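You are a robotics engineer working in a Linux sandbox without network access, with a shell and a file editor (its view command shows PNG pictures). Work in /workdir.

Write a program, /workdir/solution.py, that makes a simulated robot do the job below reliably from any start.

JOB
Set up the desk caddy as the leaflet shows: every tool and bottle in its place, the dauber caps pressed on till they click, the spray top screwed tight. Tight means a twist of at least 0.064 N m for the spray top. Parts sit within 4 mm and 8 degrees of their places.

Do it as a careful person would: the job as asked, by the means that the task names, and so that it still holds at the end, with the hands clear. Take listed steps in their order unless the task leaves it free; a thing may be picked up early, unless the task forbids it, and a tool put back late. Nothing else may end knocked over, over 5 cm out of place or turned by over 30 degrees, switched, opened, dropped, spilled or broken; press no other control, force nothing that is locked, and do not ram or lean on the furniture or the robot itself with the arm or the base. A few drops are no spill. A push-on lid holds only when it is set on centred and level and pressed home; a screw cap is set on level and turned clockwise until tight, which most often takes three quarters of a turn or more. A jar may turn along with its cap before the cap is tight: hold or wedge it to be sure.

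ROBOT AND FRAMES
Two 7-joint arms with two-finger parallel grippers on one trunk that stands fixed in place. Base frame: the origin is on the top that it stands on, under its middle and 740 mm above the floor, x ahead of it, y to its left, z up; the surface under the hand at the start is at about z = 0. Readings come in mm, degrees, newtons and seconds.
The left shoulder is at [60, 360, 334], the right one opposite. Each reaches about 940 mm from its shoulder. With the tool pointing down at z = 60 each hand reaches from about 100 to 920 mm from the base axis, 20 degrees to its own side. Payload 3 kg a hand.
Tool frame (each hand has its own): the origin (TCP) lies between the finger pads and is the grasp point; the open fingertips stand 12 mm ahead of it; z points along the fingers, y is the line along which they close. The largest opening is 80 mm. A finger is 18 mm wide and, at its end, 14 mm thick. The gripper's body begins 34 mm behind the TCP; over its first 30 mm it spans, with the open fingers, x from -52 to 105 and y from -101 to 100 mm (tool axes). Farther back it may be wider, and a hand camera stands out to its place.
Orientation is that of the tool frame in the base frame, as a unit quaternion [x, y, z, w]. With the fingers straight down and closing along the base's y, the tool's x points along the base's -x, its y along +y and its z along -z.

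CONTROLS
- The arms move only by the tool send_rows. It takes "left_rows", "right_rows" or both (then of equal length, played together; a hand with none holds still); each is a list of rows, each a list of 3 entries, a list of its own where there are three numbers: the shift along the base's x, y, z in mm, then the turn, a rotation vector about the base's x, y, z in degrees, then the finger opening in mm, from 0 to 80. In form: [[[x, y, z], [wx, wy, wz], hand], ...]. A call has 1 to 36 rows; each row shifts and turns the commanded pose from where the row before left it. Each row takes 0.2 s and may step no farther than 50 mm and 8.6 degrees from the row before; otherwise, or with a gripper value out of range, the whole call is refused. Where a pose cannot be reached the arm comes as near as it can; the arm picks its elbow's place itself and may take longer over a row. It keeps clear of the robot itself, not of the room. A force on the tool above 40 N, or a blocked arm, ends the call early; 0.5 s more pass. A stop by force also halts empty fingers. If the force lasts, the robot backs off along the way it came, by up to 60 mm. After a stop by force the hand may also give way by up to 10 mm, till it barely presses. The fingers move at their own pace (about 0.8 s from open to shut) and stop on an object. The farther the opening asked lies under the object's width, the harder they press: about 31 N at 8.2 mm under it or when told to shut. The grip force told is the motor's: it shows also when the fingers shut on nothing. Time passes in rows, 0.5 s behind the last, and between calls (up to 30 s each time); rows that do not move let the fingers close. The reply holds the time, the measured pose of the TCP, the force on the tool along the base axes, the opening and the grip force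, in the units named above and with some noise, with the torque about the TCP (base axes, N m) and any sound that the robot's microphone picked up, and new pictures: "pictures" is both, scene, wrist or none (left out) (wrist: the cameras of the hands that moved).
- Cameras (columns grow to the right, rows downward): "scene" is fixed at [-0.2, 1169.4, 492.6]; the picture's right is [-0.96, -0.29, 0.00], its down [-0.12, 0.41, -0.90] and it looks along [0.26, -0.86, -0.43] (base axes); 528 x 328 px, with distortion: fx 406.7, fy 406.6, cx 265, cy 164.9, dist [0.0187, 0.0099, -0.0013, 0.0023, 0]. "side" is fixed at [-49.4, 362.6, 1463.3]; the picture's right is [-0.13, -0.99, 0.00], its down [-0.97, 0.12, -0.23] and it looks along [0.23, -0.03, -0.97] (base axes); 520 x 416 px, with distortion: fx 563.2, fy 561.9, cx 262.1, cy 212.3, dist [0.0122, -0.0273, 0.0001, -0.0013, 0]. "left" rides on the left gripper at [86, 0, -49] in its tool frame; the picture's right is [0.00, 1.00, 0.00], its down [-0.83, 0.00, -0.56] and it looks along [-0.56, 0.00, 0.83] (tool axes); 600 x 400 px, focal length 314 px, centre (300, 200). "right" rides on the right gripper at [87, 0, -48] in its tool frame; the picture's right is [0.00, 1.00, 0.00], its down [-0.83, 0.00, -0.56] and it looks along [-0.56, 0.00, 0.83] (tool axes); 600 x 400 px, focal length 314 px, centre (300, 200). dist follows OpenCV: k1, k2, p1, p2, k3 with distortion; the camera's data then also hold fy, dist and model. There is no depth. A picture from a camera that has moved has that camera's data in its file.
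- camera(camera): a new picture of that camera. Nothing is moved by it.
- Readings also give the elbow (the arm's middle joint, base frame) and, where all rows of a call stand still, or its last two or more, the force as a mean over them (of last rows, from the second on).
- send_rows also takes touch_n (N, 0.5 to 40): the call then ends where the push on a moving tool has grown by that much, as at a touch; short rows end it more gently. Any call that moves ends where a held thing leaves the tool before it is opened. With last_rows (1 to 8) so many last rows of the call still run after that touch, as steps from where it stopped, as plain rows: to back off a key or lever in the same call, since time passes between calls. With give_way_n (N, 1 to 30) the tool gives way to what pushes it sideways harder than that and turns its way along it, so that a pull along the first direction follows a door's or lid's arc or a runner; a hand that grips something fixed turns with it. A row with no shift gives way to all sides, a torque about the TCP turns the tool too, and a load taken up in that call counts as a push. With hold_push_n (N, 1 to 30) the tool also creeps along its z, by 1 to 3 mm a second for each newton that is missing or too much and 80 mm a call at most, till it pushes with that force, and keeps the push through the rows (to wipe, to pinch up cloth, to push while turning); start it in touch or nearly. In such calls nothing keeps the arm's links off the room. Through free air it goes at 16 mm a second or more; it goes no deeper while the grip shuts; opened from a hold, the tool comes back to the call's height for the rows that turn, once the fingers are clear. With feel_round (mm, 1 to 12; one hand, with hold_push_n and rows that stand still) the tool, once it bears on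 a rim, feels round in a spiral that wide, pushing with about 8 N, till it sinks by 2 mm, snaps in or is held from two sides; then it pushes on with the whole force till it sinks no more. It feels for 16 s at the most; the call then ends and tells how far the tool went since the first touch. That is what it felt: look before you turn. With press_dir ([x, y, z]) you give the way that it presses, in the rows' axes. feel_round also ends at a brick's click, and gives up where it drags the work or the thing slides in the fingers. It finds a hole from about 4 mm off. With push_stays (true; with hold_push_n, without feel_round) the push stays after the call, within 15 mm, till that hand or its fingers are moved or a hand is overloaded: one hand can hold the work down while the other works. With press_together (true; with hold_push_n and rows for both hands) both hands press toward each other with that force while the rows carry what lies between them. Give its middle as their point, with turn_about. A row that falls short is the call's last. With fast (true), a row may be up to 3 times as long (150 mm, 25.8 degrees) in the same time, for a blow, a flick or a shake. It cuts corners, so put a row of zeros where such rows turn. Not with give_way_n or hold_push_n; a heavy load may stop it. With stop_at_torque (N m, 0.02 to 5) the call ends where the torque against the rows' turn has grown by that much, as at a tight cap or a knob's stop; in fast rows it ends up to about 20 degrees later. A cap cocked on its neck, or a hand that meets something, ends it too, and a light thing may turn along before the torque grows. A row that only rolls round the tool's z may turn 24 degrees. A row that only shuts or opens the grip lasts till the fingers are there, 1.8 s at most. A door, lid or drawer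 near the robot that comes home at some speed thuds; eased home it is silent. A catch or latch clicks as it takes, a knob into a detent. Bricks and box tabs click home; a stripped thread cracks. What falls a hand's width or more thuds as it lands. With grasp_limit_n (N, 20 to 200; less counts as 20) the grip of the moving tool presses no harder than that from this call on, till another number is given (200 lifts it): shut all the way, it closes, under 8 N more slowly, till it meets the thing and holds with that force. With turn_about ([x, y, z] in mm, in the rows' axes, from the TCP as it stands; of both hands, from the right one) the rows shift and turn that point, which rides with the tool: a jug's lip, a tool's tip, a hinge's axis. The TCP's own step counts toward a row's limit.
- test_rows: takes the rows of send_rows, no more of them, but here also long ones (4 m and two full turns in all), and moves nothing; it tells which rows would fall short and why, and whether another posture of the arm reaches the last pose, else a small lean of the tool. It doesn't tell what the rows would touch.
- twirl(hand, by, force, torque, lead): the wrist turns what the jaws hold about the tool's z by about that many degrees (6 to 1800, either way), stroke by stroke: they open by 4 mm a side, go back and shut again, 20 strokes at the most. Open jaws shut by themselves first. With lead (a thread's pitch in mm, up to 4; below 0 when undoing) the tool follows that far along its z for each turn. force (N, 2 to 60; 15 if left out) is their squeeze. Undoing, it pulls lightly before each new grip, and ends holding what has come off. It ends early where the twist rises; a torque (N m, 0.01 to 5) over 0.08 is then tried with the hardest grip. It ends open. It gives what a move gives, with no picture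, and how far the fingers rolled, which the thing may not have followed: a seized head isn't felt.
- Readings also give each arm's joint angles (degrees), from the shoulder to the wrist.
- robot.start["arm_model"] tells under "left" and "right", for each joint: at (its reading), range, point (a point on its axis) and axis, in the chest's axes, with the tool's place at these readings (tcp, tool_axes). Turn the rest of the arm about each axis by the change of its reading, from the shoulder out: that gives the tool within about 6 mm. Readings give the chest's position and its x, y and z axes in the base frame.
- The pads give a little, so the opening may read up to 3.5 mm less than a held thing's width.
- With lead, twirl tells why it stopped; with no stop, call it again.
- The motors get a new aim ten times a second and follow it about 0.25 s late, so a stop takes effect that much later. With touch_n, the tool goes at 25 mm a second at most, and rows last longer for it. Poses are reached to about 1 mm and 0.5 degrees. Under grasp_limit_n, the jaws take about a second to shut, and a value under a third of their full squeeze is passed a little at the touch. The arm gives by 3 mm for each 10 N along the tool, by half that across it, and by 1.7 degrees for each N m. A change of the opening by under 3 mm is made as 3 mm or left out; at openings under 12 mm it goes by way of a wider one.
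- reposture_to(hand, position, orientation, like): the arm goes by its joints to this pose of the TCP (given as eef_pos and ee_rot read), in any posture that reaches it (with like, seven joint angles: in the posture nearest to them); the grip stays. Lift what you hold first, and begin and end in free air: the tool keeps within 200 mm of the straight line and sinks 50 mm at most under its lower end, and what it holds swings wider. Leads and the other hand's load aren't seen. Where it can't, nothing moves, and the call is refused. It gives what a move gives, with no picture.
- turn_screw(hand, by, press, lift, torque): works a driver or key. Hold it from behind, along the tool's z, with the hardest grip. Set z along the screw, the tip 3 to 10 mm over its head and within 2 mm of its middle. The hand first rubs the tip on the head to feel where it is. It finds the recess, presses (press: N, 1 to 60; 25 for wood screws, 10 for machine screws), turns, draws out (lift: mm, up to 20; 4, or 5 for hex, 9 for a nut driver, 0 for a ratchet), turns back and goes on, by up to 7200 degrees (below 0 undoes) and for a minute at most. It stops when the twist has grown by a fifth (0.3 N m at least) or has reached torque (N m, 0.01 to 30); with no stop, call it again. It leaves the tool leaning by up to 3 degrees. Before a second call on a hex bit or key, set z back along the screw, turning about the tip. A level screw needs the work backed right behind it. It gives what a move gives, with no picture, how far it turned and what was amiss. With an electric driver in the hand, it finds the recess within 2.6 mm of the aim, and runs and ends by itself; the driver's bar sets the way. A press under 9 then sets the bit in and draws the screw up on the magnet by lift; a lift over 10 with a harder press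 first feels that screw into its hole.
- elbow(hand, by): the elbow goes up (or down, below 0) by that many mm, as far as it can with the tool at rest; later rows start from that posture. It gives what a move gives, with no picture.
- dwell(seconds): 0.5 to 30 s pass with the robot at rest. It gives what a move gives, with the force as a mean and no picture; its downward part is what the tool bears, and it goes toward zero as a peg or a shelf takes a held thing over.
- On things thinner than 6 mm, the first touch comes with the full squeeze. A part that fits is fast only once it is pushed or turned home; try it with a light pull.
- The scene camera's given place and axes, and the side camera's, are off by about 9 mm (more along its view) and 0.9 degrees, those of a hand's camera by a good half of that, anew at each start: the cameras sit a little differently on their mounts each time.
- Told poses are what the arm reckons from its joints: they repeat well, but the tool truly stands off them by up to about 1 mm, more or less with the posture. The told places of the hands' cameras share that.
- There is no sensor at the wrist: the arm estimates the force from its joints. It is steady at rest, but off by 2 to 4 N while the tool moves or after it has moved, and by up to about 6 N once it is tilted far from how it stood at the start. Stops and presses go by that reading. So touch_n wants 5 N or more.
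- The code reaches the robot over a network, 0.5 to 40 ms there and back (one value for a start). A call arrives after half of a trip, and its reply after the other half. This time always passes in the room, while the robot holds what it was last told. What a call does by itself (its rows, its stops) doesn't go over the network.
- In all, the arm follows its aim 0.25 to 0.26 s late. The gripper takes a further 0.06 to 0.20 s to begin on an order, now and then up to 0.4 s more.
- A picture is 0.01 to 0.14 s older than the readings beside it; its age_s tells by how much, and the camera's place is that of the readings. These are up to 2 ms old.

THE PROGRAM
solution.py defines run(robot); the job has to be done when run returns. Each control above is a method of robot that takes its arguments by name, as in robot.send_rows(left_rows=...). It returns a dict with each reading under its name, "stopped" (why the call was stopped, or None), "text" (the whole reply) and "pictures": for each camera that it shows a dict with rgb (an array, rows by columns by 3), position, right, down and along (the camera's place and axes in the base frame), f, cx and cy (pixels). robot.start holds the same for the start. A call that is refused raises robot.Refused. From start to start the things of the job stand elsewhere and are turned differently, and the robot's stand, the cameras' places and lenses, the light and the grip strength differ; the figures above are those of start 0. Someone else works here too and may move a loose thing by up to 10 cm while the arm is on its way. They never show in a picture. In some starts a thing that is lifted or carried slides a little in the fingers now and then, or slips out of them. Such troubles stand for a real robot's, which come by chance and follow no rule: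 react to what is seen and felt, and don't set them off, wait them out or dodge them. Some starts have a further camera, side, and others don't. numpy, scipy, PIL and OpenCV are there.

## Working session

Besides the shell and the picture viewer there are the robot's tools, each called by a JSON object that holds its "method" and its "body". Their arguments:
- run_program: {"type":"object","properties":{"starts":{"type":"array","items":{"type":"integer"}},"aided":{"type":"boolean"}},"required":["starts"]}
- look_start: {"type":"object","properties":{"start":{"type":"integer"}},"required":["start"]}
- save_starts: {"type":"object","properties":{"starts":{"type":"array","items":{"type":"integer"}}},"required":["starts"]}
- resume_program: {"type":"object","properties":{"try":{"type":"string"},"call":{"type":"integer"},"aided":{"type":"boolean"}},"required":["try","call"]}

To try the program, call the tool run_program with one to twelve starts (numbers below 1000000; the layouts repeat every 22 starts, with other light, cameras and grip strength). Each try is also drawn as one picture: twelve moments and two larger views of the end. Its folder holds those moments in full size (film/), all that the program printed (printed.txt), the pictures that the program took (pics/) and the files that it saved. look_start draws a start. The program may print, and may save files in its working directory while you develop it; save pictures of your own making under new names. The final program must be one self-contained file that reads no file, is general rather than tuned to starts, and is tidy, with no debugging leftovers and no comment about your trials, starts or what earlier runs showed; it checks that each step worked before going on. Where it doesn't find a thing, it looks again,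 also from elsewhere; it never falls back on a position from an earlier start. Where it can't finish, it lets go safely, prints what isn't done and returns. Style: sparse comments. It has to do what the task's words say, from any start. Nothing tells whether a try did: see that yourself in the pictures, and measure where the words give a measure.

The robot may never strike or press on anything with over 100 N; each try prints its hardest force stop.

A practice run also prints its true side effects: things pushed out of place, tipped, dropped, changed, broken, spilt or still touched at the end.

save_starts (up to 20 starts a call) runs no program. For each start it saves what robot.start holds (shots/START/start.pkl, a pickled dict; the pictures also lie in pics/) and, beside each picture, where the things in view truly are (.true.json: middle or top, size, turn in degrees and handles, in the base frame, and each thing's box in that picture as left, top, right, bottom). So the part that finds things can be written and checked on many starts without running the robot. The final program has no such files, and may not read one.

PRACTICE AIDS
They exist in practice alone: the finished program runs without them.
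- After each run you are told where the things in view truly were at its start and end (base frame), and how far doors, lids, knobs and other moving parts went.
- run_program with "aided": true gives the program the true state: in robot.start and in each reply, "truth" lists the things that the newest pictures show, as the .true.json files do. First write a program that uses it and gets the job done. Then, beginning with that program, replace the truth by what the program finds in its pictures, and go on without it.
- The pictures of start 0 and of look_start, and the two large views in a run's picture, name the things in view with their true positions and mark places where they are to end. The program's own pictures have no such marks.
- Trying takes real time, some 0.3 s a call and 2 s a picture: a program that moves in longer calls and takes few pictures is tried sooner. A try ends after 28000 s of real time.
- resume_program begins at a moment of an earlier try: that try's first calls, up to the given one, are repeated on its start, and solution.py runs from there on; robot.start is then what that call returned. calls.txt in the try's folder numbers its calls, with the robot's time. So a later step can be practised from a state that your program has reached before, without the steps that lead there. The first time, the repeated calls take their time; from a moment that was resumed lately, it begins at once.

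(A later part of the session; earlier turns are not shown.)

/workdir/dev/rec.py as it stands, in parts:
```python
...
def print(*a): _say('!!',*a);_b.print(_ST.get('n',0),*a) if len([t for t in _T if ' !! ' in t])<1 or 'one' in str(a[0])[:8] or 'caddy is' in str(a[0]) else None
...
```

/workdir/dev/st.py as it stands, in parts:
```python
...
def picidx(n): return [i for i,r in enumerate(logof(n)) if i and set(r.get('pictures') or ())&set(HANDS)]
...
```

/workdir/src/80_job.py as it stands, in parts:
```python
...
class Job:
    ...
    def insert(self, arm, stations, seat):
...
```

```bash
cd /workdir && cat src/75_lookout.py
```

```text
# ---------------------------------------------------------------- looking

SURVEY = [(440, y) for y in (665, 475, 285, 95)] + [(200, y) for y in (95, 285, 475, 665)]


def around(point, by):
    return np.maximum(point[:2] - by, DESK[0]), np.minimum(point[:2] + by, DESK[1])


class Lookout:
    def __init__(self, pilot):
        self.pilot, self.planner = pilot, pilot.planner
        self.world, self.arms = self.planner.world, self.planner.arms
        self.hunches = []

    def backdrop(self, arm):
        """The robot's own parts, where this arm's camera might take them for something else."""
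        screens = arm.link_screens()[:17] + self.planner.other(arm).link_screens()
        return screens + [part.corners.reshape(-1, 3) for part in SHAPES["mast"].parts]

    def survey(self, scatter=0):
        """Pictures of the whole desk from above, by one arm after the other."""
        views = []
        for arm in self.arms:
            for x, y in SURVEY + DICE.uniform(-scatter, scatter, (len(SURVEY), 2)):
                for yaw in (0, -35, 35, -70):
                    R = tool_axes(yaw * arm.side, 34 if x < 320 else 28 - scatter / 5)
                    tool = Pose((x, y * arm.side, 420) - R @ EYE.p, R)
                    q, ok = (v[0] for v in arm.chain.postures(tool.p[None], R[None]))
                    ok &= arm.chain.slack(q) > 4
                    if ok.any() and arm.swing(tool, q[ok.argmax()]):
                        views.append(arm.look().without(*self.backdrop(arm), edge=1))
                        break
            arm.swing(arm.berth.tool, arm.berth.posture)
        return views

    def look_at(self, point, distances, taken=(), arms=None, alone=True):
        """A new view of a point, by the free hand that has it easiest."""
        options = []
        alone = alone and not any(arm.held for arm in self.arms)
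        for arm in arms or self.planner.free_arms():
            stations = self.planner.viewpoints(arm, point, distances, taken, alone)
            if stations:
                options.append((stations[0].cost + 2 * arm.parked, arm, stations))
        if not options:
            raise NoWay("there is nowhere to look from")
        _, arm, stations = min(options, key=lambda option: option[0])
        self.pilot.travel(arm, stations, opening=80, alone=alone)
        return arm.look()

    def place_cameras(self, views):
        for arm in self.arms:
            if own := [view for view in views if view.camera is arm.camera]:
                place_by_fingers(own[:8])

    def calibrate(self, views, *slacks):
        caddy, cameras = self.world["caddy"], [arm.camera for arm in self.arms]
        for slack in slacks:
            caddy.pose, _ = fit(caddy.shape, caddy.pose, views, (10, 10, 0, 0, 0, 5), slack=slack, cameras=cameras)
            self.place_cameras(views)

    def take_stock(self, scatter):
        """Finds the caddy, learns on it how the cameras sit, and finds all the rest."""
        world, caddy = self.world, self.world["caddy"]
        for arm in self.arms:
            out = (arm.pose.p - arm.chain.shoulder) * (1, 1, 0)
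            with suppress(NoWay):
                arm.glide(arm.pose.shifted(min(0, 450 - norm(out)) * unit(out)).at_height(380))
        for arm in self.arms:
            arm.swing(arm.berth.tool, arm.berth.posture)
        for more in (0, 50):
            views = self.survey(min(scatter + more, 60))
            if self.find_caddy(views) and self.find_leaflet(views):
                break
        if caddy.pose is None:
            raise Setback("the caddy is nowhere to be seen")
        world.map_clutter(views)
        for arm in self.arms[::-1]:
            close = []
            for _ in range(2):
                with suppress(NoWay):
                    close.append(self.look_at(caddy.pose(UP * 30), (240, 460), close, [arm]))
            views += close
            self.calibrate(views, 3, 1.5)
        self.find_all(views)

    def find_caddy(self, views):
        world, caddy = self.world, self.world["caddy"]
        self.place_cameras(views)
        caddy.pose, sure = world.find(caddy, views)
        if sure > LIKELY:
            self.calibrate(views, 10, 6)
            either_way = [world.settle(caddy, caddy.pose @ flat_pose(0, 0, 0, yaw), views, BARE, 14)[0] for yaw in (0, 180)]
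            caddy.pose, sure = max((world.settle(caddy, pose, views, BARE) for pose in either_way), key=lambda found: found[1])
            self.calibrate(views, 6, 3, 2)
        caddy.pose = caddy.pose if sure > 0.25 else None
        return sure > 0.25

    def find_leaflet(self, views):
        leaflet, y = self.world["leaflet"], self.world["caddy"].pose.p[1]
        pose, sure = self.world.find(leaflet, views, ((400, y - 300), (800, y + 300)))
        if sure > SURE:
            fits = [fit(leaflet.shape, pose @ Pose((aside, 0, 0)), views, (8, 8, 0.3, 0.1, 0.1, 2), slack=10)
                    for aside in range(-80, 81, 8)]
            leaflet.pose = max(fits, key=lambda fitted: fitted[1])[0]
            self.world.wall = leaflet.pose(leaflet.shape.corners)[:, 0].max()
        return sure > SURE

    def find_all(self, views):
        world = self.world
        for name in (*STANDS, "cup", *WELLS, *CAPS, "spray top"):
            thing = world[name]
            if thing.pose is None:
                pose, sure = world.find(thing, views, shape=LOADED.get(name))
                thing.pose = pose if sure > SURE else None
                for rider, place in STANDS.get(name, {}).items() if thing.pose else ():
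                    pose, sure = world.settle(world[rider], thing.pose @ place, views, world.relief(clutter=False), 2)
                    if sure > LIKELY:
                        world[rider].pose, world[rider].host = pose, thing
        world.map_clutter(views)
        for thing in world.things.values():
            if thing.pose is not None:
                world.explain_clutter(thing)

    def sight(self, thing, views, enough=CERTAIN):
        """Tells whether the views show the thing about where it should be, and notes exactly where."""
        relief = self.world.relief(thing, clutter=False)
        pose, sure = self.world.settle(thing, thing.pose, views, relief)
        if not sure:
            # With no clear edge in sight, the colours have to tell.
            like, seen = self.world.likeness(thing, thing.pose, views, relief)
            pose, sure = thing.pose, 0.6 * like * (seen > 0.1)
        if sure > enough:
            self.world.move(thing, pose)
            thing.doubted = False
            if thing.kind == "cup" and thing.seated and abs(twist(pose.R @ self.world.seat(thing).R.T)) > 6:
                thing.host = None
        return sure > enough

    def audit(self, view):
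        """Notes what the view should show and doesn't."""
        world = self.world
        for thing in world.things.values():
            loose = thing.host is None and thing.pose is not None and all(arm.held is not thing for arm in self.arms)
            if loose and thing.name != "leaflet" and norm(thing.centre - view.pose.p) < 450:
                like, seen = world.likeness(thing, thing.pose, [view], world.relief(thing, clutter=False))
                thing.doubted |= bool(seen > 0.2 and like < LIKELY)

    def spot(self, thing, views, area):
        """Looks for a thing in the views: where it was, on its stand, or standing or lying anywhere in the area."""
        world, long = self.world, thing.kind in TOOLS
        if thing.pose is not None and not (long and thing.doubted and thing.host is None):
            if self.sight(thing, views, 2 * LIKELY if thing.seated else CERTAIN):
                return True
            stand = thing.host if thing.host and thing.host.name in STANDS else None
            enough = CERTAIN if thing.doubted else LIKELY if thing.kind == "mop brush" else 2 * LIKELY
            if stand and self.spot(stand, views, area) and self.sight(thing, views, enough):
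                return True
        best, sure, self.hunches = None, SURE, []
        for socket in world.sockets(thing) if thing.pose is None else ():
            pose, surer = world.settle(thing, socket, views, world.relief(clutter=False), 5)
            if surer > max(sure, CERTAIN):
                best, sure = pose, 1.1 * surer
        for floor, tilt in product((0, 30, 20, 14, FLOOR) if thing.name in SEATS else (0,), thing.shape.rests):
            shape = LOADED.get(thing.name) if thing.pose is None else None
            pose, surer = world.find(thing, views, area, [thing.shape.resting(tilt, floor)], shape)
            if long and surer > 0.2 and len(views) > 1:
                aslant, surest = world.propped(thing, pose, views)
                pose, surer = (aslant, surest) if surest > surer + 0.06 else (pose, surer)
            if surer > sure:
                best, sure = pose, 1.1 * surer
            elif surer > 0.2 and floor == 0:
                self.hunches.append(pose(thing.shape.centre))
        if thing.pose is not None and self.sight(thing, views, LIKELY if best is None else sure - 0.12):
            return True
        # One view doesn't tell how a long thing lies.
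        if best is None or (long and len(views) < 2):
            return False
        world.place(thing, best)
        if thing.kind in ("cap", "spray top") and best.p[2] > 60:
            thing.host = world[SEATS[thing.name].host]
        return True

    def search_near(self, thing, near):
        """Looks for a thing round a place from several sides; tells whether it is there."""
        views = []
        for reach in (150, 200, 300):
            with suppress(NoWay):
                views.append(self.look_at(near * (1, 1, 0), (120 + reach, 300 + reach), views))
            if len(views) > 1 and self.spot(thing, views, around(near, reach + thing.shape.reach)):
                for other in self.world.things.values():
                    if other.doubted:
                        self.sight(other, views)
                return True
        return False

    def seek(self, thing):
        """Looks for a thing where it was last or should be, then all over the desk, then closely at what is like it."""
        world = self.world
        for name, load in STANDS.items():
            if thing.name in load and thing.pose is None and thing.last_place is None:
                if world[name].pose is None:
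                    self.seek(world[name])
                thing.pose, thing.host = world[name].pose @ load[thing.name], world[name]
        near, thing.sought = thing.last_place if thing.pose is None else thing.centre, True
        if near is not None and self.search_near(thing, near):
            return
        for arm in self.arms:
            self.pilot.park(arm)
        if not self.spot(thing, self.survey(50), DESK) and not any(self.search_near(thing, at) for at in self.hunches):
            world.lose(thing, near)
            raise Impasse(f"the {thing.name} is nowhere to be seen")

    def check_hold(self, arm, views, over_seat=False):
        """Measures how the thing sits in the fingers. The hand's own camera mostly just suspects that it has slid."""
        thing, (hold, level), own = arm.held, arm.taken, views[0].camera is arm.camera
        frame, relief = arm.pose @ level, self.world.relief(thing, *self.world.riders(thing), clutter=False)
        long = thing.kind in TOOLS
        if own and long and not over_seat:
            return

        def fitted(pose, sigma):
            pose, support = fit(thing.shape, pose, views, sigma, frame, relief.hides, 2.0 if own else 3.0)
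            return pose, support * self.world.likeness(thing, pose, views, relief)[0]

        def slide(pose):
            pose, _ = polish(thing.shape, pose, views, (10, 0.5, 10, 0.5, 8, 0.5), frame, rounds=7, count=200)
            return fitted(pose, (3, 0.2 if own else 1.5, 3, 0.3, 3, 0.3))

        sigma = (2, 1.5, 2, 0.7, 1.5, 0.7) if not own else (0.4, 0.2, 0.6, 0.3 + 0.4 * long, 0.4 + long, 0.3)
        pose, sure = fitted(arm.pose @ hold, sigma)
        slid, surer = slide(pose)
        if long and max(sure, surer) < CERTAIN:
            p, R = shake(pose, frame, np.outer(np.arange(-100, 101, 2.5), (0, 0, 0, 0, 1, 0)))
            best = match(thing.shape, p, R, views).argmax()
            swung, surest = slide(Pose(p[best], R[best]))
            slid, surer = (swung, surest) if surest > surer + 0.1 else (slid, surer)
        far = norm(slid(thing.shape.corners) - pose(thing.shape.corners)).max() > 4
        arm.slid = arm.pose.inv() @ slid if far and surer > sure + (0.12 if own else 0.04) else None
        if arm.slid and (not own or long or arm.balks > 1):
            pose, sure, arm.taken, arm.slid = slid, surer, (arm.slid, level), None
        if sure < 0.1 and arm.width < 2:
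            raise Dropped(arm)
        if thing.kind == "ruler" and thing.last_place is not None:
            turn = pose.inv() @ by_ticks(pose, views, relief, in_hand=True)
            pose, arm.taken = pose @ turn, (arm.taken[0] @ turn, level)
        arm.hold, thing.pose = arm.pose.inv() @ pose, pose

    def caddy_in(self, views, held):
        """The caddy's pose as these views have it, with their cameras' errors."""
        caddy = self.world["caddy"]
        hidden = self.world.relief(held, caddy, clutter=False).hides
        views = [view.without(held.pose(held.shape.points[::5])) for view in views]
        return fit(caddy.shape, caddy.pose, views, (2, 2, 1, 0.3, 0.3, 1), hidden=hidden, slack=2.0)[0]

    def witness(self, arm):
        """Views by the other hand of what this one holds over its seat, brought in line with each other."""
        views, other = [], self.planner.other(arm)
        other.trail.clear()
        for _ in range(3):
            with suppress(NoWay):
                if len(views) < 2:
                    view = self.look_at(arm.held.pose.p, (220, 520), views, [other], alone=False)
                    views.append(view.without(*arm.screens(), edge=3))
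        with suppress(NoWay):
            other.retrace()
        for view in views[1:]:
            view.told = self.caddy_in(views[:1], arm.held) @ self.caddy_in([view], arm.held).inv() @ view.told
        return views

    def sight_seat(self, thing, seat, views):
        """Where the held thing would sit in this seat, as the views show it, or None if they don't."""
        world, caddy = self.world, self.world["caddy"]
        host, views = world[seat.host], [view.without(thing.pose(thing.shape.points[::5])) for view in views]
        if host.name in STANDS:
            return host.pose @ seat.place if self.sight(host, views, LIKELY) else None
        if not self.sight(caddy, views, LIKELY):
            return None
        pose = self.caddy_in(views, thing)
        if host is not caddy:
            relief, sigma = world.relief(thing, host, clutter=False), (1, 1, 0.1, 0.05, 0.05, 3 * host.shape.order)
            pose = fit(host.shape, pose @ caddy.pose.inv() @ host.pose, views, sigma, hidden=relief.hides, slack=2)[0]
            like, seen = world.likeness(host, pose, views, relief)
            if seen > 0.05 and like < LIKELY:
                return None
        pose = pose @ seat.place
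        return flat_pose(*pose.p, twist(pose.R))

    def inspect(self):
        """Looks the caddy over, and doubts what doesn't show in its seat."""
        world, views = self.world, []
        for _ in range(3):
            with suppress(NoWay):
                views.append(self.look_at(world["caddy"].pose(UP * 40), (280, 420), views))
        for thing in world.things.values():
            if thing.seated:
                like, seen = world.likeness(thing, thing.pose, views, world.relief(thing, clutter=False))
                thing.doubted = bool(seen > 0.1 and like < 2 * LIKELY)
```

```bash
cd /workdir && export OMP_NUM_THREADS=1 && python - <<'E'
import sys; sys.path.insert(0,'dev')
from st import *
print([i for i in picidx('053_start604') if 740<i<935])
E
python dev/sv.py 8 1.2/230 053_start604:743-935:dome; awk '$1>=792 && $1<=935' runs/053_start604/trace.txt | cut -c1-130 | grep -v "travel\|find\|sight\|feel"
```

```text
[743, 746, 749, 752, 755, 759, 762, 765, 768, 771, 774, 782, 785, 792, 800, 803, 806, 814, 817, 820, 824, 827, 830, 833, 837, 844, 847, 851, 854, 857, 860, 864, 867, 870, 873, 877, 887, 889, 904, 907, 911, 915, 918, 921, 924, 928, 931, 934]
795 t1476 !! dome brush: the left hand shut to 37 mm, not 52
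797 t1479 seek dome brush
803 t1492   seek [222.4 -17.    0. ] y0.0 t0
803 t1492 take dome brush left s38 b0 y0 c20.0 at [222.4 -17.    0. ] y0.0 t0
809 t1513 !! dome brush: the left hand shut to 45 mm, not 52
811 t1516 seek dome brush
817 t1528   seek [224.5 -15.5   0. ] y0.0 t0
817 t1528 take dome brush left s38 b0 y0 c20.0 at [224.5 -15.5   0. ] y0.0 t0
824 t1552   hold [-0.1  0.  -0.2] [-0.  0.  0.] like 0.53 own w 50.4  
824 t1552 put_down dome brush left [220. -20.   0.] y0.0 t0
827 t1587   hold [-0. -0. -0.] [ 0. -0.  0.] like 0.52 own w 50.4  
830 t1593 take dome brush left s44 b45 y0 c20.4 at [219.9 -20.    0. ] y-0.0 t0
833 t1611 !! dome brush: it isn't where it was
834 t1613 seek dome brush
844 t1628   seek [238.1 -10.3  16.9] y-70.3 t72
844 t1628 take dome brush left s32 b-30 y0 c28.6 at [238.1 -10.3  16.9] y-70.3 t72
851 t1646   hold [0. 0. 0.] [ 0.  0. -0.] like 0.74 own w 51.8  
851 t1646 put_down dome brush left [220. -20.   0.] y0.0 t0
854 t1680   hold [-0.   0.  -0.1] [-0. -0.  0.] like 0.48 own w 51.8  
857 t1687 take dome brush left s32 b-30 y0 c30.1 at [250.3 -11.3  16.9] y-70.5 t72
864 t1700   hold [ 0.3 -0.1  0.1] [ 0.  0. -0.] like 0.91 own w 51.2  
864 t1700 put_down dome brush left [220. -20.   0.] y0.0 t0
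867 t1735   hold [ 0.2 -0.  -0. ] [0. 0. 0.] like 0.77 own w 51.2  
870 t1742 take dome brush left s44 b45 y0 c20.4 at [220.6 -19.8   0. ] y-0.0 t0
877 t1763   hold [-0.2  0.  -0. ] [-0.  0. -0.] like 0.93 own w 49.8  
877 t1763 insert dome brush left s43 b45 y-15 c5.9
887 t1776   hold [-0.3  0.   0. ] [-0.   0.1 -0. ] like 0.80 own w 49.2  
887 t1776   aim [ -4.1  -3.6 -49.3] [ 0.2 -0.5 -0. ] True
889 t1778   hold [-0.3  0.   0. ] [-0.   0.1 -0. ] like 0.79 own w 49.2  
889 t1778   aim [ -1.    0.2 -35.1] [0.  0.2 0. ] True
894 t1803 !! dome brush: it won't go in
894 t1803 put_down dome brush left [232.9 -20.   16.9] y90.0 t72
904 t1846   hold [-0. -0. -0.] [-0.  0. -0.] like 0.80 own w 49.2  suspect [-6.6  0.6  3.6]
907 t1852 take dome brush left s32 b-30 y0 c38.1 at [228.9 -19.7  16.9] y91.5 t72
915 t1870   hold [-0.1 -0.1  0.1] [ 0.  0. -0.] like 0.89 own w 50.8  
915 t1870 put_down dome brush left [232.9 -20.   16.9] y90.0 t72
918 t1905   hold [-0.1 -0.   0.2] [-0.  0.  0.] like 0.89 own w 50.8  
921 t1911 take dome brush left s32 b-30 y0 c42.1 at [232.5 -19.3  16.9] y87.1 t72
928 t1926   hold [-0.3 -0.2 -0. ] [ 0.1 -0.  -0.1] like 0.90 own w 50.8  
928 t1926 put_down dome brush left [232.9 -20.   16.9] y90.0 t72
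931 t1960   hold [-0.1  0.1  0.2] [-0.  0.  0.] like 0.90 own w 50.8  
934 t1967 take dome brush left s32 b-30 y0 c46.1 at [232.6 -19.6  16.9] y89.8 t72
```

View /workdir/view/a.png

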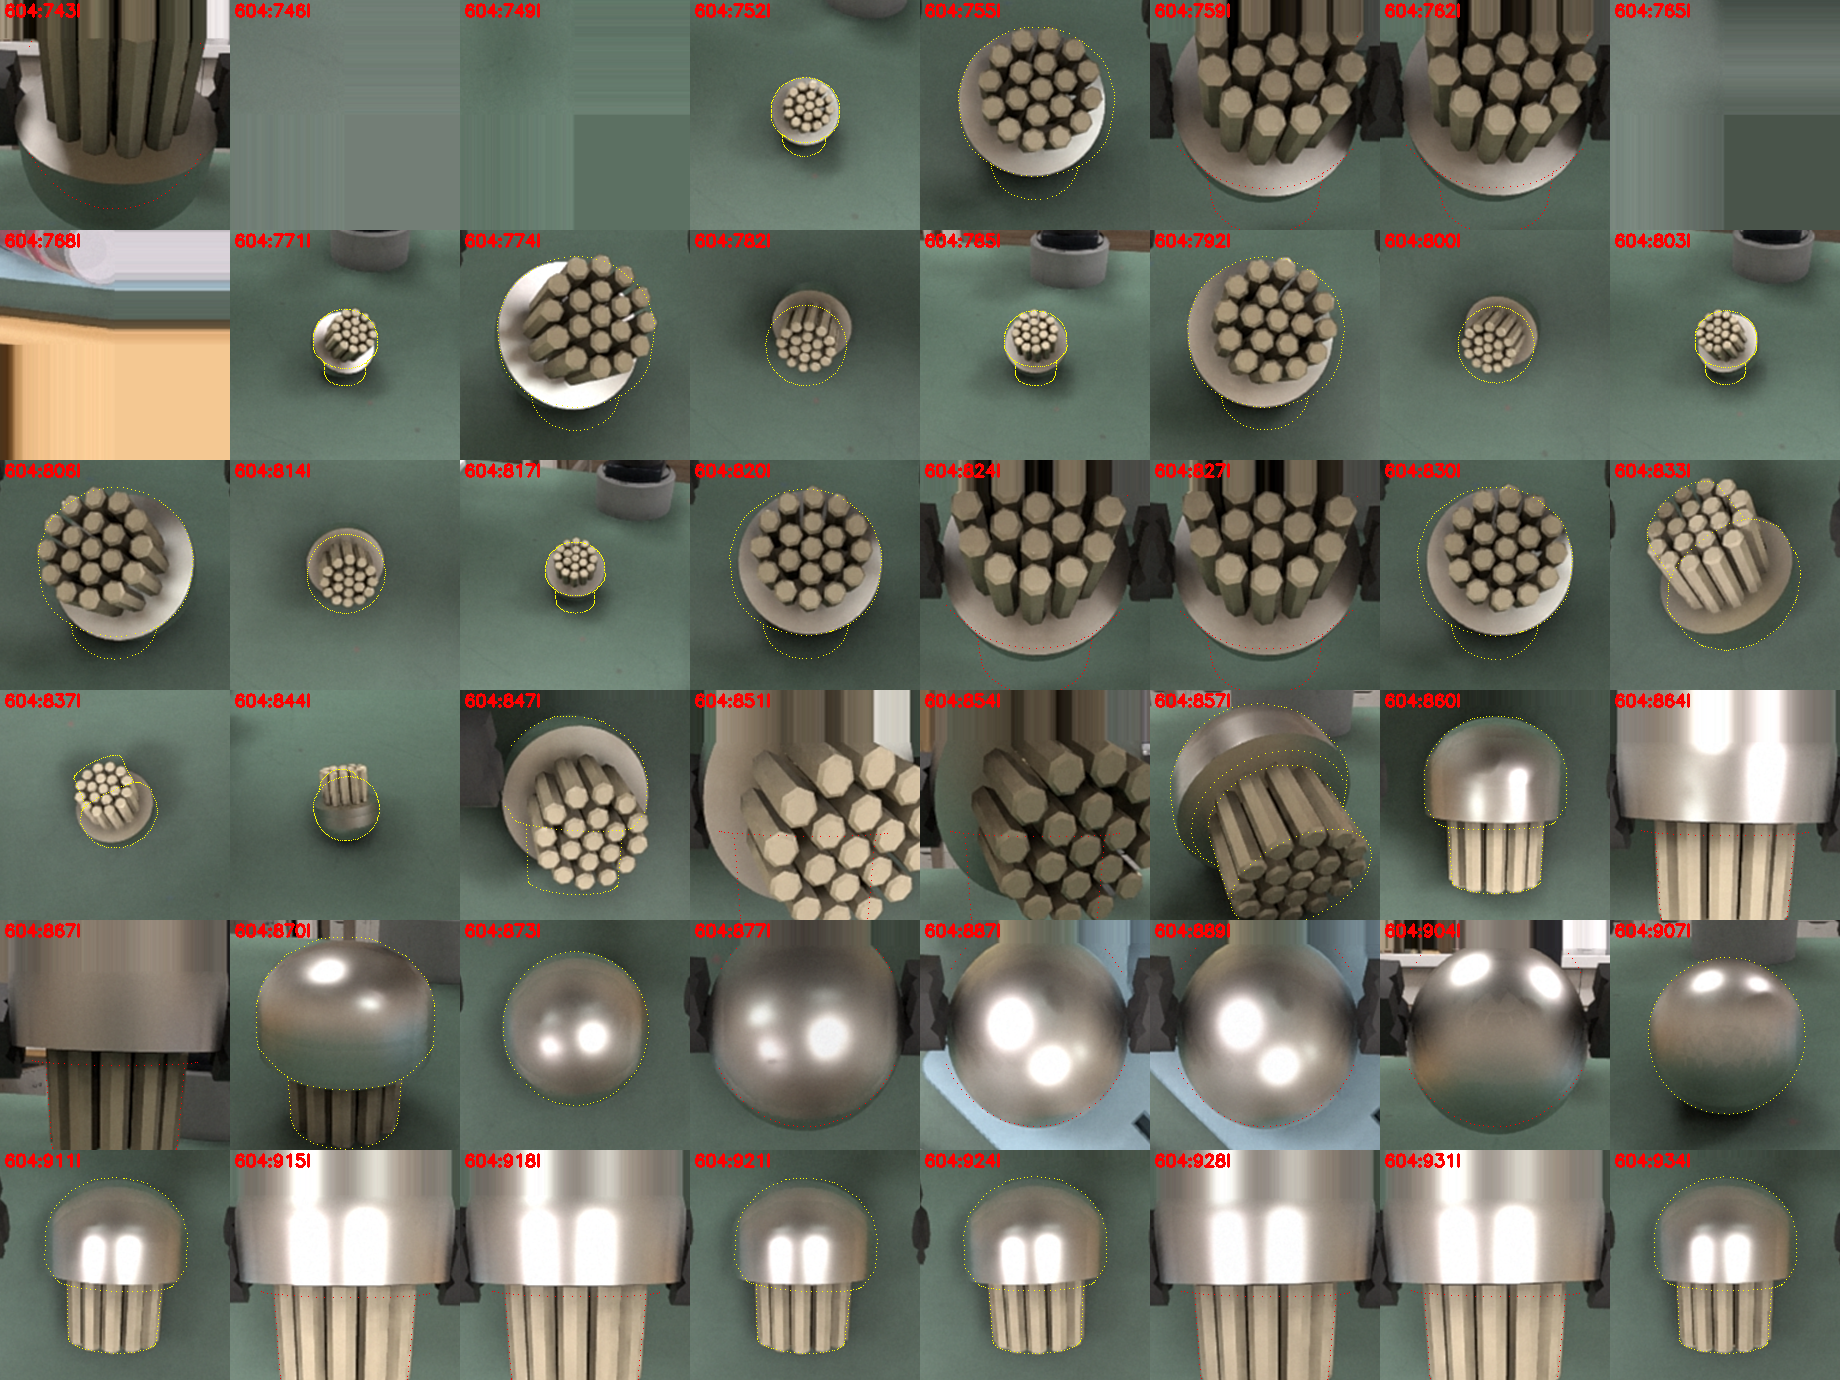

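```bash
cd /workdir && cat src/40_world.py
```

```text
# ---------------------------------------------------------------- world

CELL, COARSE = 2.0, 5
GRID_LOW, GRID_SIZE = np.array([-400.0, -1100.0]), np.array([650, 1100])
DESK = np.array([-40.0, -850.0]), np.array([720.0, 900.0])
CERTAIN, SURE, LIKELY, FAINT = 0.45, 0.38, 0.15, 0.05


def cells(points):
    return tuple(np.moveaxis(np.clip((points[..., :2] - GRID_LOW) / CELL, 0, GRID_SIZE - 1).astype(int), -1, 0))


def widen(heights, mm):
    n = int(round(mm / CELL))
    square = int(round(0.41 * n))
    heights = cv2.dilate(heights, np.ones((2 * square + 1,) * 2, np.uint8))
    return cv2.dilate(heights, cv2.getStructuringElement(cv2.MORPH_CROSS, (3, 3)), iterations=n - square)


def stamp(heights, points):
    np.maximum.at(heights, cells(points), points[:, 2].astype(np.float32))


class Relief:
    """The height of whatever stands on the desk. What is clear of it stays clear when it is lifted."""

    def __init__(self, heights):
        self.widened = {0: heights}

    def height(self, points, margin=0):
        if margin not in self.widened:
            self.widened[margin] = widen(self.widened[0], margin)
        return self.widened[margin][cells(points)]

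    def hides(self, points, eye):
        path = points[:, None] + unit(eye - points)[:, None] * np.arange(3, 200, 2.5)[:, None]
        nearer = norm(path - points[:, None]) < norm(eye - points)[:, None]
        return (nearer & (path[..., 2] < self.height(path) - 1.5)).any(1)


def by_handle(pose, views, relief):
    """The cup's pose, turned to where its handle shows."""
    views = [view.without(pose(SHAPES["cup"].parts[0].corners.reshape(-1, 3)), edge=1) for view in views]
    yaws, points = np.arange(0, 360, 3.0), pose(HANDLE.skin[0])
    shown = max(np.mean((view.codes(view.project(points)[0]) != BLIND) & ~relief.hides(points, view.pose.p))
                for view in views)
    score = match(HANDLE, np.tile(pose.p, (len(yaws), 1)), pose.R @ rz(yaws), views)
    best = score.argmax() if score.max() > max(score[0] + 0.1, 0.2 if shown > 0.4 else 0.45) else 0
    return pose @ flat_pose(0, 0, 0, yaws[best])


def by_mouth(pose, view):
    """A standing cap's pose, turned over if need be: from near by, its hollow shows darker than its rim."""
    upright = pose if pose.tilt() < 90 else pose @ CAP_OVER
    eye, shades = upright.inv()(view.pose.p) - CAP_OVER.p, []
    for radii in ((2, 4, 6, 8, 10, 11, 12), (14.7,)):
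        rings = np.vstack([radius * rz(np.arange(0, 360, 10.0))[:, :, 0] for radius in radii])
        uv = view.project(upright(rings + CAP_OVER.p))[0]
        shades.append(view.sample(view.rgb.mean(2), uv)[view.codes(uv) != BLIND])
    if upright.tilt() > 20 or not 0.35 * norm(eye) < eye[2] or norm(eye) > 200 or min(map(len, shades)) < 24:
        return pose
    return upright @ CAP_OVER if np.percentile(shades[0], 12) < 0.84 * np.percentile(shades[1], 70) else upright


def by_ticks(pose, views, relief, in_hand=False):
    """The ruler's pose, turned over or round if need be: its front has ticks, 3 mm apart, along one edge."""
    middle, wave = Pose(SHAPES["ruler"].centre), np.hanning(72) * np.exp(2j * np.pi * np.arange(72) / 12) / 18
    signs = 1, 1
    for view in views:
        face = np.sign(pose.inv()(view.pose.p)[1])
        x, z = np.meshgrid((-9, -8, -7, 7, 8, 9), np.arange(3, 147, 0.25), indexing="ij")
        points = pose(np.dstack([x, np.full(x.shape, 1.5 * face), z]))
        uv = view.project(points)[0].astype(np.float32)
        blue = cv2.remap(view.rgb, uv[..., 0], uv[..., 1], cv2.INTER_LINEAR)[..., 2].reshape(2, 3, 8, 72).mean(1) + 1
        sharp = np.minimum(norm(uv[2, 12::72] - uv[2, ::72]) / 4, norm(uv[3, ::72] - uv[2, ::72]) / 22)
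        shown = (view.codes(uv) != BLIND).reshape(6, 8, 72).all((0, 2)) & ~relief.hides(points[2, 36::72], view.pose.p)
        if (shown & (sharp > 0.45)).sum() < 2:
            continue
        ripple = np.median(abs((blue / blue.mean(2, keepdims=True) - 1) @ wave)[:, shown & (sharp > 0.45)], 1)
        if ripple.max() > max(0.025, 3 * ripple.min()):
            signs = np.sign(ripple[1] - ripple[0]), -face
            break
        if not in_hand and ripple.max() < 0.012 and (shown & (sharp > 1) & (blue.max((0, 2)) < 240)).sum() > 2:
            signs = face, face
    return pose @ middle @ Pose(R=np.diag([*signs, np.prod(signs)]).astype(float)) @ middle.inv()


class Thing:
    def __init__(self, name):
        self.name, self.kind = name, "cap" if name in CAPS else name
        self.shape = SHAPES[self.kind]
        self.pose = self.host = self.last_place = None
        self.last_axis = UP
        self.fast = self.doubted = self.sought = False
        self.twists, self.rests = [], []

    @property
    def centre(self):
        return self.pose(self.shape.centre)

    @property
    def seated(self):
        return self.host is not None and self.name in SEATS and self.host.name == SEATS[self.name].host


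class World:
    def __init__(self, shoulders):
        self.things = {name: Thing(name) for name in ("caddy", "leaflet", *STANDS, *SEATS)}
        self.wall = 630.0
        self.robot, self.keep_out = np.zeros((2, *GRID_SIZE), np.float32)
        stamp(self.robot, SHAPES["mast"].points)
        for shoulder in shoulders:
            stamp(self.robot, SHAPES["pedestal"].points + shoulder * (1, 1, 0))
            stamp(self.keep_out, SHAPES["keep-out"].points + shoulder * (1, 1, 0))
        self.clutter = np.full(GRID_SIZE, 280, np.float32)
        self.bulk = np.zeros(GRID_SIZE, bool)

    def __getitem__(self, name):
        return self.things[name]

    def riders(self, host):
        direct = [thing for thing in self.things.values() if thing.host is host]
        return direct + [rider for thing in direct for rider in self.riders(thing)]

    def move(self, thing, pose):
        """Gives a thing a new pose; whatever stands in it goes along."""
        for rider in self.riders(thing):
            rider.pose = pose @ thing.pose.inv() @ rider.pose
        thing.pose = pose

    def place(self, thing, pose):
        """Notes a thing that has turned up somewhere new."""
        if thing.name in SEATS or thing.pose is None:
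            self.lose(thing, pose.p)
        else:
            self.move(thing, pose)
        if thing.kind == "cap" and pose.R[:, 2] @ thing.last_axis < -0.5:
            pose = pose @ CAP_OVER
        thing.pose, thing.doubted, thing.fast, thing.twists = pose, False, False, []
        self.explain_clutter(thing)

    def lose(self, thing, near):
        for lost in (*self.riders(thing), thing):
            lost.last_axis = lost.last_axis if lost.pose is None else lost.pose.R[:, 2]
            lost.pose, lost.host, lost.last_place, lost.doubted = None, None, near, False

    def seat(self, thing, seat=None):
        """Where a thing sits in its own or another seat, once the host is in place too."""
        seat = seat or SEATS[thing.name]
        host = self[seat.host]
        return (self.seat(host) if host.name in SEATS and not host.seated else host.pose) @ seat.place

    def sockets(self, thing):
        """The poses that a thing has if it has fallen back onto its stand or into its seat."""
        poses = [stand.pose @ STANDS[stand.name][thing.name] for stand in self.known(STANDS, thing)
                 if thing.name in STANDS[stand.name]]
        host = thing.name in SEATS and self[SEATS[thing.name].host]
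        return poses + ([self.seat(thing)] if host and (host.seated or host.name == "caddy") else [])

    def relief(self, *without, clutter=True, as_seated=()):
        heights = self.robot.copy()
        if clutter:
            heights = np.max([heights, self.keep_out, self.clutter], 0)
            heights[int((self.wall - GRID_LOW[0]) / CELL):] = 2000
        for thing in self.things.values():
            if thing in as_seated:
                stamp(heights, self.seat(thing)(thing.shape.points))
            elif thing.pose is not None and thing not in without:
                stamp(heights, thing.pose(thing.shape.points))
        return Relief(heights)

    def known(self, names, without):
        return [self[name] for name in names if self[name].pose is not None and self[name] is not without]

    def relief_of(self, names, without):
        heights = np.zeros(GRID_SIZE, np.float32)
        for thing in self.known(names, without):
            stamp(heights, thing.pose(thing.shape.points))
        return Relief(heights)

    def lookalikes(self, thing):
        """Clouds of points round all that is known and may be mistaken for this thing."""
        clouds = [other.pose(other.shape.corners[::2]) for other in self.known(SEATS, thing)
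                  if not other.doubted and other not in self.riders(thing)]
        for stand in self.known(STANDS, thing):
            clouds += [stand.pose(part.corners.reshape(-1, 3)) for part in stand.shape.parts]
        for leaflet in self.known(["leaflet"], thing):
            corners = leaflet.pose(leaflet.shape.corners)
            feet = corners * (1, 1, 0)
            clouds.append(np.vstack([corners, feet, feet + (25, 0, 0)]))
        return clouds

    def map_clutter(self, views):
        """Outlines, from the bare desk that shows around it, all that is neither desk nor a known thing."""
        step, levels = CELL * COARSE, np.arange(0, 290, 20.0)
        size = GRID_SIZE // COARSE
        floor = np.dstack([*np.meshgrid(*(GRID_LOW[k] + step * (np.arange(size[k]) + 0.5) for k in (0, 1)), indexing="ij"),
                           np.zeros(size)])
        voxels = floor[:, :, None] + levels[:, None] * UP
        free = np.zeros(voxels.shape[:3], bool)
        for view in views:
            bare = cv2.erode((LIKENESS[view.code, 0] > 0.5).astype(np.uint8), np.ones((3, 3), np.uint8))
            uv, depth = view.project(voxels)
            free |= (view.sample(bare, uv) > 0) & (depth > 0)
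        known = self.relief(clutter=False).height(floor, 16) > 0
        strange = cv2.morphologyEx((~free[..., 0] & ~known).astype(np.uint8), cv2.MORPH_OPEN, np.ones((2, 2), np.uint8),
                                   anchor=(0, 0))
        strange[floor[..., 0] < DESK[0][0]] = 0
        heights = strange * np.minimum(np.cumprod(~free, 2).sum(2) * 20 + 10, 280)
        bulk = cv2.morphologyEx(strange, cv2.MORPH_OPEN, np.ones((9, 9), np.uint8))
        self.clutter, bulk = (np.kron(v, np.ones((COARSE, COARSE))).astype(np.float32) for v in (heights, bulk))
        self.clutter, self.bulk = widen(self.clutter, 6), widen(bulk, 8) > 0

    def explain_clutter(self, thing):
        """Takes a thing that has been found out of the clutter."""
        footprint = np.zeros(GRID_SIZE, np.float32)
        footprint[cells(thing.pose(thing.shape.points))] = 1
        self.clutter[(widen(footprint, 60) > 0) & ~self.bulk] = 0

    def likeness(self, thing, pose, views, relief):
        """How far the thing's colours show where it would be seen, and how much of it would be seen."""
        P, N, C = thing.shape.skin
        total = weight = 0.0
        for view in views:
            eye = view.pose.p
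            ray = unit(pose.inv()(eye) - P)
            uv, depth = view.project(pose(P))
            code, facing = view.codes(uv), (ray * N).sum(1)
            colours = as_seen(C, facing, N @ pose.R[2], ray @ pose.R[2])
            k = np.flatnonzero((facing > 0.2) & (code != BLIND) & (depth > 10))
            path = P[k, None] + ray[k, None] * np.geomspace(2, 2 * thing.shape.reach, 10)[:, None]
            k = k[~thing.shape.holds(path).any(1) & ~relief.hides(pose(P[k]), eye)]
            total, weight = total + LENIENT[code[k], colours[k]].sum(), weight + len(k)
        return total / max(weight, 1), weight / len(P)

    def settle(self, thing, pose, views, relief, slack=3.0):
        """Fits a thing that rests on a level floor; gives its pose and how sure it is."""
        turning = thing.shape.order > 0 or 20 < pose.tilt() < 160
        if thing.kind == "cup" and pose.tilt() < 20:
            pose = by_handle(fit(thing.shape, pose, views, (slack, slack, 0, 0, 0, 0), slack=slack)[0], views, relief)
        sigma = (slack, slack, 0.3, 0.1, 0.1, 60 * slack / thing.shape.reach * turning)
        fitted, support = fit(thing.shape, pose, views, sigma, hidden=relief.hides, slack=slack)
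        R = rz(twist(fitted.R @ pose.R.T)) @ pose.R
        level = Pose(fitted(thing.shape.centre) - R @ thing.shape.centre, R).at_height(pose.p[2])
        if thing.kind == "ruler" and thing.last_place is not None:
            level = by_ticks(level, views, relief)
        return level, support * self.likeness(thing, fitted, views, relief)[0]

    def propped(self, thing, level, views):
        """Fits a long thing that lies about at this level pose, maybe the other way round or with one end up on something."""
        shape, relief, found = thing.shape, self.relief(thing, clutter=False), []

        def along(pose):
            return Pose(pose(shape.centre), rz(heading(pose.R[:, 2])))

        for yaw, pitch in product((0, 180), (-12, 0, 12)):
            pose = along(level) @ Pose(R=ry(pitch) @ rz(yaw)) @ along(level).inv() @ level
            pose, score = polish(shape, pose, views, (14, 5, 7, 0, 6, 3), along(level), rounds=6, count=150)
            pose, _ = fit(shape, pose, views, (4, 3, 3, 0.1, 3, 2), along(pose), relief.hides, 3.0)
            pose, sure = self.settle(thing, pose.raised(max(0, -pose(shape.corners)[:, 2].min())), views, relief)
            found.append((pose, np.sqrt(sure * max(score, 0))))
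        return max(found, key=lambda fitted: fitted[1])

    def find(self, thing, views, area=DESK, rests=None, shape=None):
        """The likeliest place of a thing that nothing else is known to take up, and how sure it is."""
        shape, lookalikes = shape or thing.shape, self.lookalikes(thing)
        masked = [view.without(*lookalikes, edge=1) for view in views]
        relief = self.relief(thing, *self.riders(thing), clutter=False)
        bearers = self.relief_of(("caddy", *STANDS, *STANDS["rack"]), thing)
        rests = rests or [shape.resting(shape.rests[0])]
        floor = max(rest(shape.corners)[:, 2].min() for rest in rests)
        girth = 0 if floor > 2 else max(0, int(shape.size.min() / 2) - 8)
        best, tried = (None, 0.0), []

        def allowed(points):
            borne = (relief.height(points, girth) < floor + 4) & (bearers.height(points, 20) > floor - 4)
            untried = np.all([norm((points - place)[:, :2]) > 30 for place in tried], 0)
            return borne & untried & ~(self.bulk[cells(points)] & (shape.reach < 150))

        for _ in range(3 if area is DESK and floor < 2 else 1):
            for score, pose in search(shape, masked, *area, rests, allowed) if best[1] < SURE else ():
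                skin = pose(shape.skin[0])
                tried.append(pose(shape.centre))
                if np.mean(skin[:, 2] < relief.height(skin) - 3) < 0.3 and score > 0.15:
                    model = copy.copy(thing)
                    model.shape = shape
                    pose, sure = self.settle(model, pose, masked, relief, max(4.0, shape.reach / 12))
                    if np.sqrt(sure * score) > best[1]:
                        best = pose, np.sqrt(sure * score)
        return best
```

```bash
cd /workdir && grep -n "def grasp" -A32 src/50_arm.py; grep -n "def grip_at" -B3 -A14 src/*.py; cat dev/v.py | head -30; cat dev/ed.py
```

```text
237:    def grasp(self, thing, hold, goal, grip):
238-        """Shuts the fingers on a thing that would have this pose in the tool's frame, were the tool at its goal."""
239-        self.meant, hold = grip._replace(pose=hold.inv()), hold.shifted(self.pose.inv()(goal.p) * (1, 0, 1))
240-        self.set_fingers(0)
241-        if abs(self.width + 0.5 - grip.width) > grip.play:
242-            raise Setback(f"the {self.name} hand shut to {self.width:.0f} mm, not {grip.width:.0f}")
243-        level = Pose(R=ry(heading(self.pose.R[2, ::-2])))
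244-        self.held, self.hold, self.taken = thing, hold, (hold, level)
245-        self.heard, self.slid, self.balks, thing.host = "", None, 0, None
246-
247-    def grip(self):
248-        return grip_at(self.held.shape, self.hold.inv(), self.width + 0.5, 0.0)
249-
250-    def ease(self):
251-        """Takes the push off the tool."""
252-        for _ in range(3):
253-            if self.push > 5:
254-                self.send([[[0, 0, 0.22 * (self.push - 2)], [0, 0, 0], self.opening]] * 2)
255-
256-    def let_go(self, opening):
257-        self.held = None
258-        self.set_fingers(opening)
259-
260-    def reposture(self, tool, posture):
261-        """The reply, or None if the robot finds no way."""
262-        with suppress(NoWay):
263-            return self.call("reposture_to", hand=self.name, position=tool.p.tolist(), like=posture.tolist(),
264-                             orientation=Rotation.from_matrix(tool.R).as_quat().tolist())
265-
266-    def swing(self, tool, posture, piecemeal=False):
267-        """Goes by the joints, or in pieces if the robot won't do it in one; tells whether it got there."""
268-        start = self.pose, self.posture
269-        reply = self.reposture(tool, posture)
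src/50_arm.py-70-PALM_CLOUD = box_cloud(PALM, 14)
src/50_arm.py-71-
src/50_arm.py-72-
src/50_arm.py:73:def grip_at(shape, pose, width, cost):
src/50_arm.py-74-    """A grip whose opening also lets the fingers rise past a round thing's head."""
src/50_arm.py-75-    body = shape.parts[0]
src/50_arm.py-76-    head = 0 if shape.order else 2 * body.half[body.z > pose.p[2]].max(initial=0)
src/50_arm.py-77-    return Grip(pose, width, min(80, 2 * round(max(width + 10, head + 5, 16) / 2)), cost)
src/50_arm.py-78-
src/50_arm.py-79-
src/50_arm.py-80-def backed(tool, by):
src/50_arm.py-81-    return tool.shifted(-by * tool.R[:, 2])
src/50_arm.py-82-
src/50_arm.py-83-
src/50_arm.py-84-class Arm:
src/50_arm.py-85-    def __init__(self, name, robot, readings):
src/50_arm.py-86-        self.name, self.robot, self.readings = name, robot, readings
src/50_arm.py-87-        self.chain = Chain(robot.start["arm_model"][name], np.array(robot.start["chest position"]))
import sys,glob,time; sys.path.insert(0,'/workdir/dev')
from lg import *
np.set_printoptions(suppress=True,precision=1,linewidth=200)
for _f in sorted(glob.glob('/workdir/src/[1-9]*.py')): exec(compile(open(_f).read(),_f,'exec'))
def tpose(r,h): return Pose(r[h+'_eef_pos'],Rotation.from_quat(r[h+'_ee_rot']).as_matrix())
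def fing(r,h):
    T=tpose(r,h);w=r[h+'_width']/2
    return [T([(x*a,s*(w+y),z) for x in(-1,1) for a,y,z in((9,0,12),(9,14,12),(9,0,-6),(11,20,-6),(12,4,-30),(15,60,-34))]) for s in(-1,1)]
def views_of(L,cams=None):
    cams=cams or {h:Camera() for h in HANDS}
    V=[]
    for i,h,r in shots(L):
        v=View(r['pictures'][h],cams[h],fing(r,h) if h+'_width' in r else ());v.i,v.h,v.r=i,h,r;V.append(v)
    return V,cams
def draw(v,items,scale=2,box=None):
    im=cv2.resize(v.rgb[...,::-1],None,fx=scale,fy=scale,interpolation=cv2.INTER_CUBIC);U=[]
    for s,p in items:
        P,n,_,_=outline(s,p,v);uv=(v.project(P)[0]+.5)*scale;U.append(uv)
        for a in uv.astype(int): im[max(a[1],0):a[1]+1+(scale>3),max(a[0],0):a[0]+1+(scale>3)]=(0,255,255)
    if box:
        U=np.vstack(U)
        if len(U)<3: return None
        c=(U.min(0)+U.max(0))/2;im=cv2.getRectSubPix(im,(box,box),(float(int(c[0]))+.5,float(int(c[1]))+.5))
    return im
import os
def calibrated(run,redo=False):
    L=load(run);V,cams=views_of(L);f=run+'/cal.pkl';s=SHAPES['caddy']
    if os.path.exists(f) and not redo:
        d=pickle.load(open(f,'rb'))
        for h in HANDS: cams[h].error=Pose(*d[h])
def sub(p,*pairs):
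    p='/workdir/'+p;s=open(p).read()
    for a,b in pairs:
        assert s.count(a)==1,(p,a,s.count(a));s=s.replace(a,b)
    open(p,'w').write(s)
def between(p,a,b,new):
    p='/workdir/'+p;s=open(p).read();i=s.index(a);k=s.index(b,i) if b else len(s);open(p,'w').write(s[:i]+new+s[k:])
```

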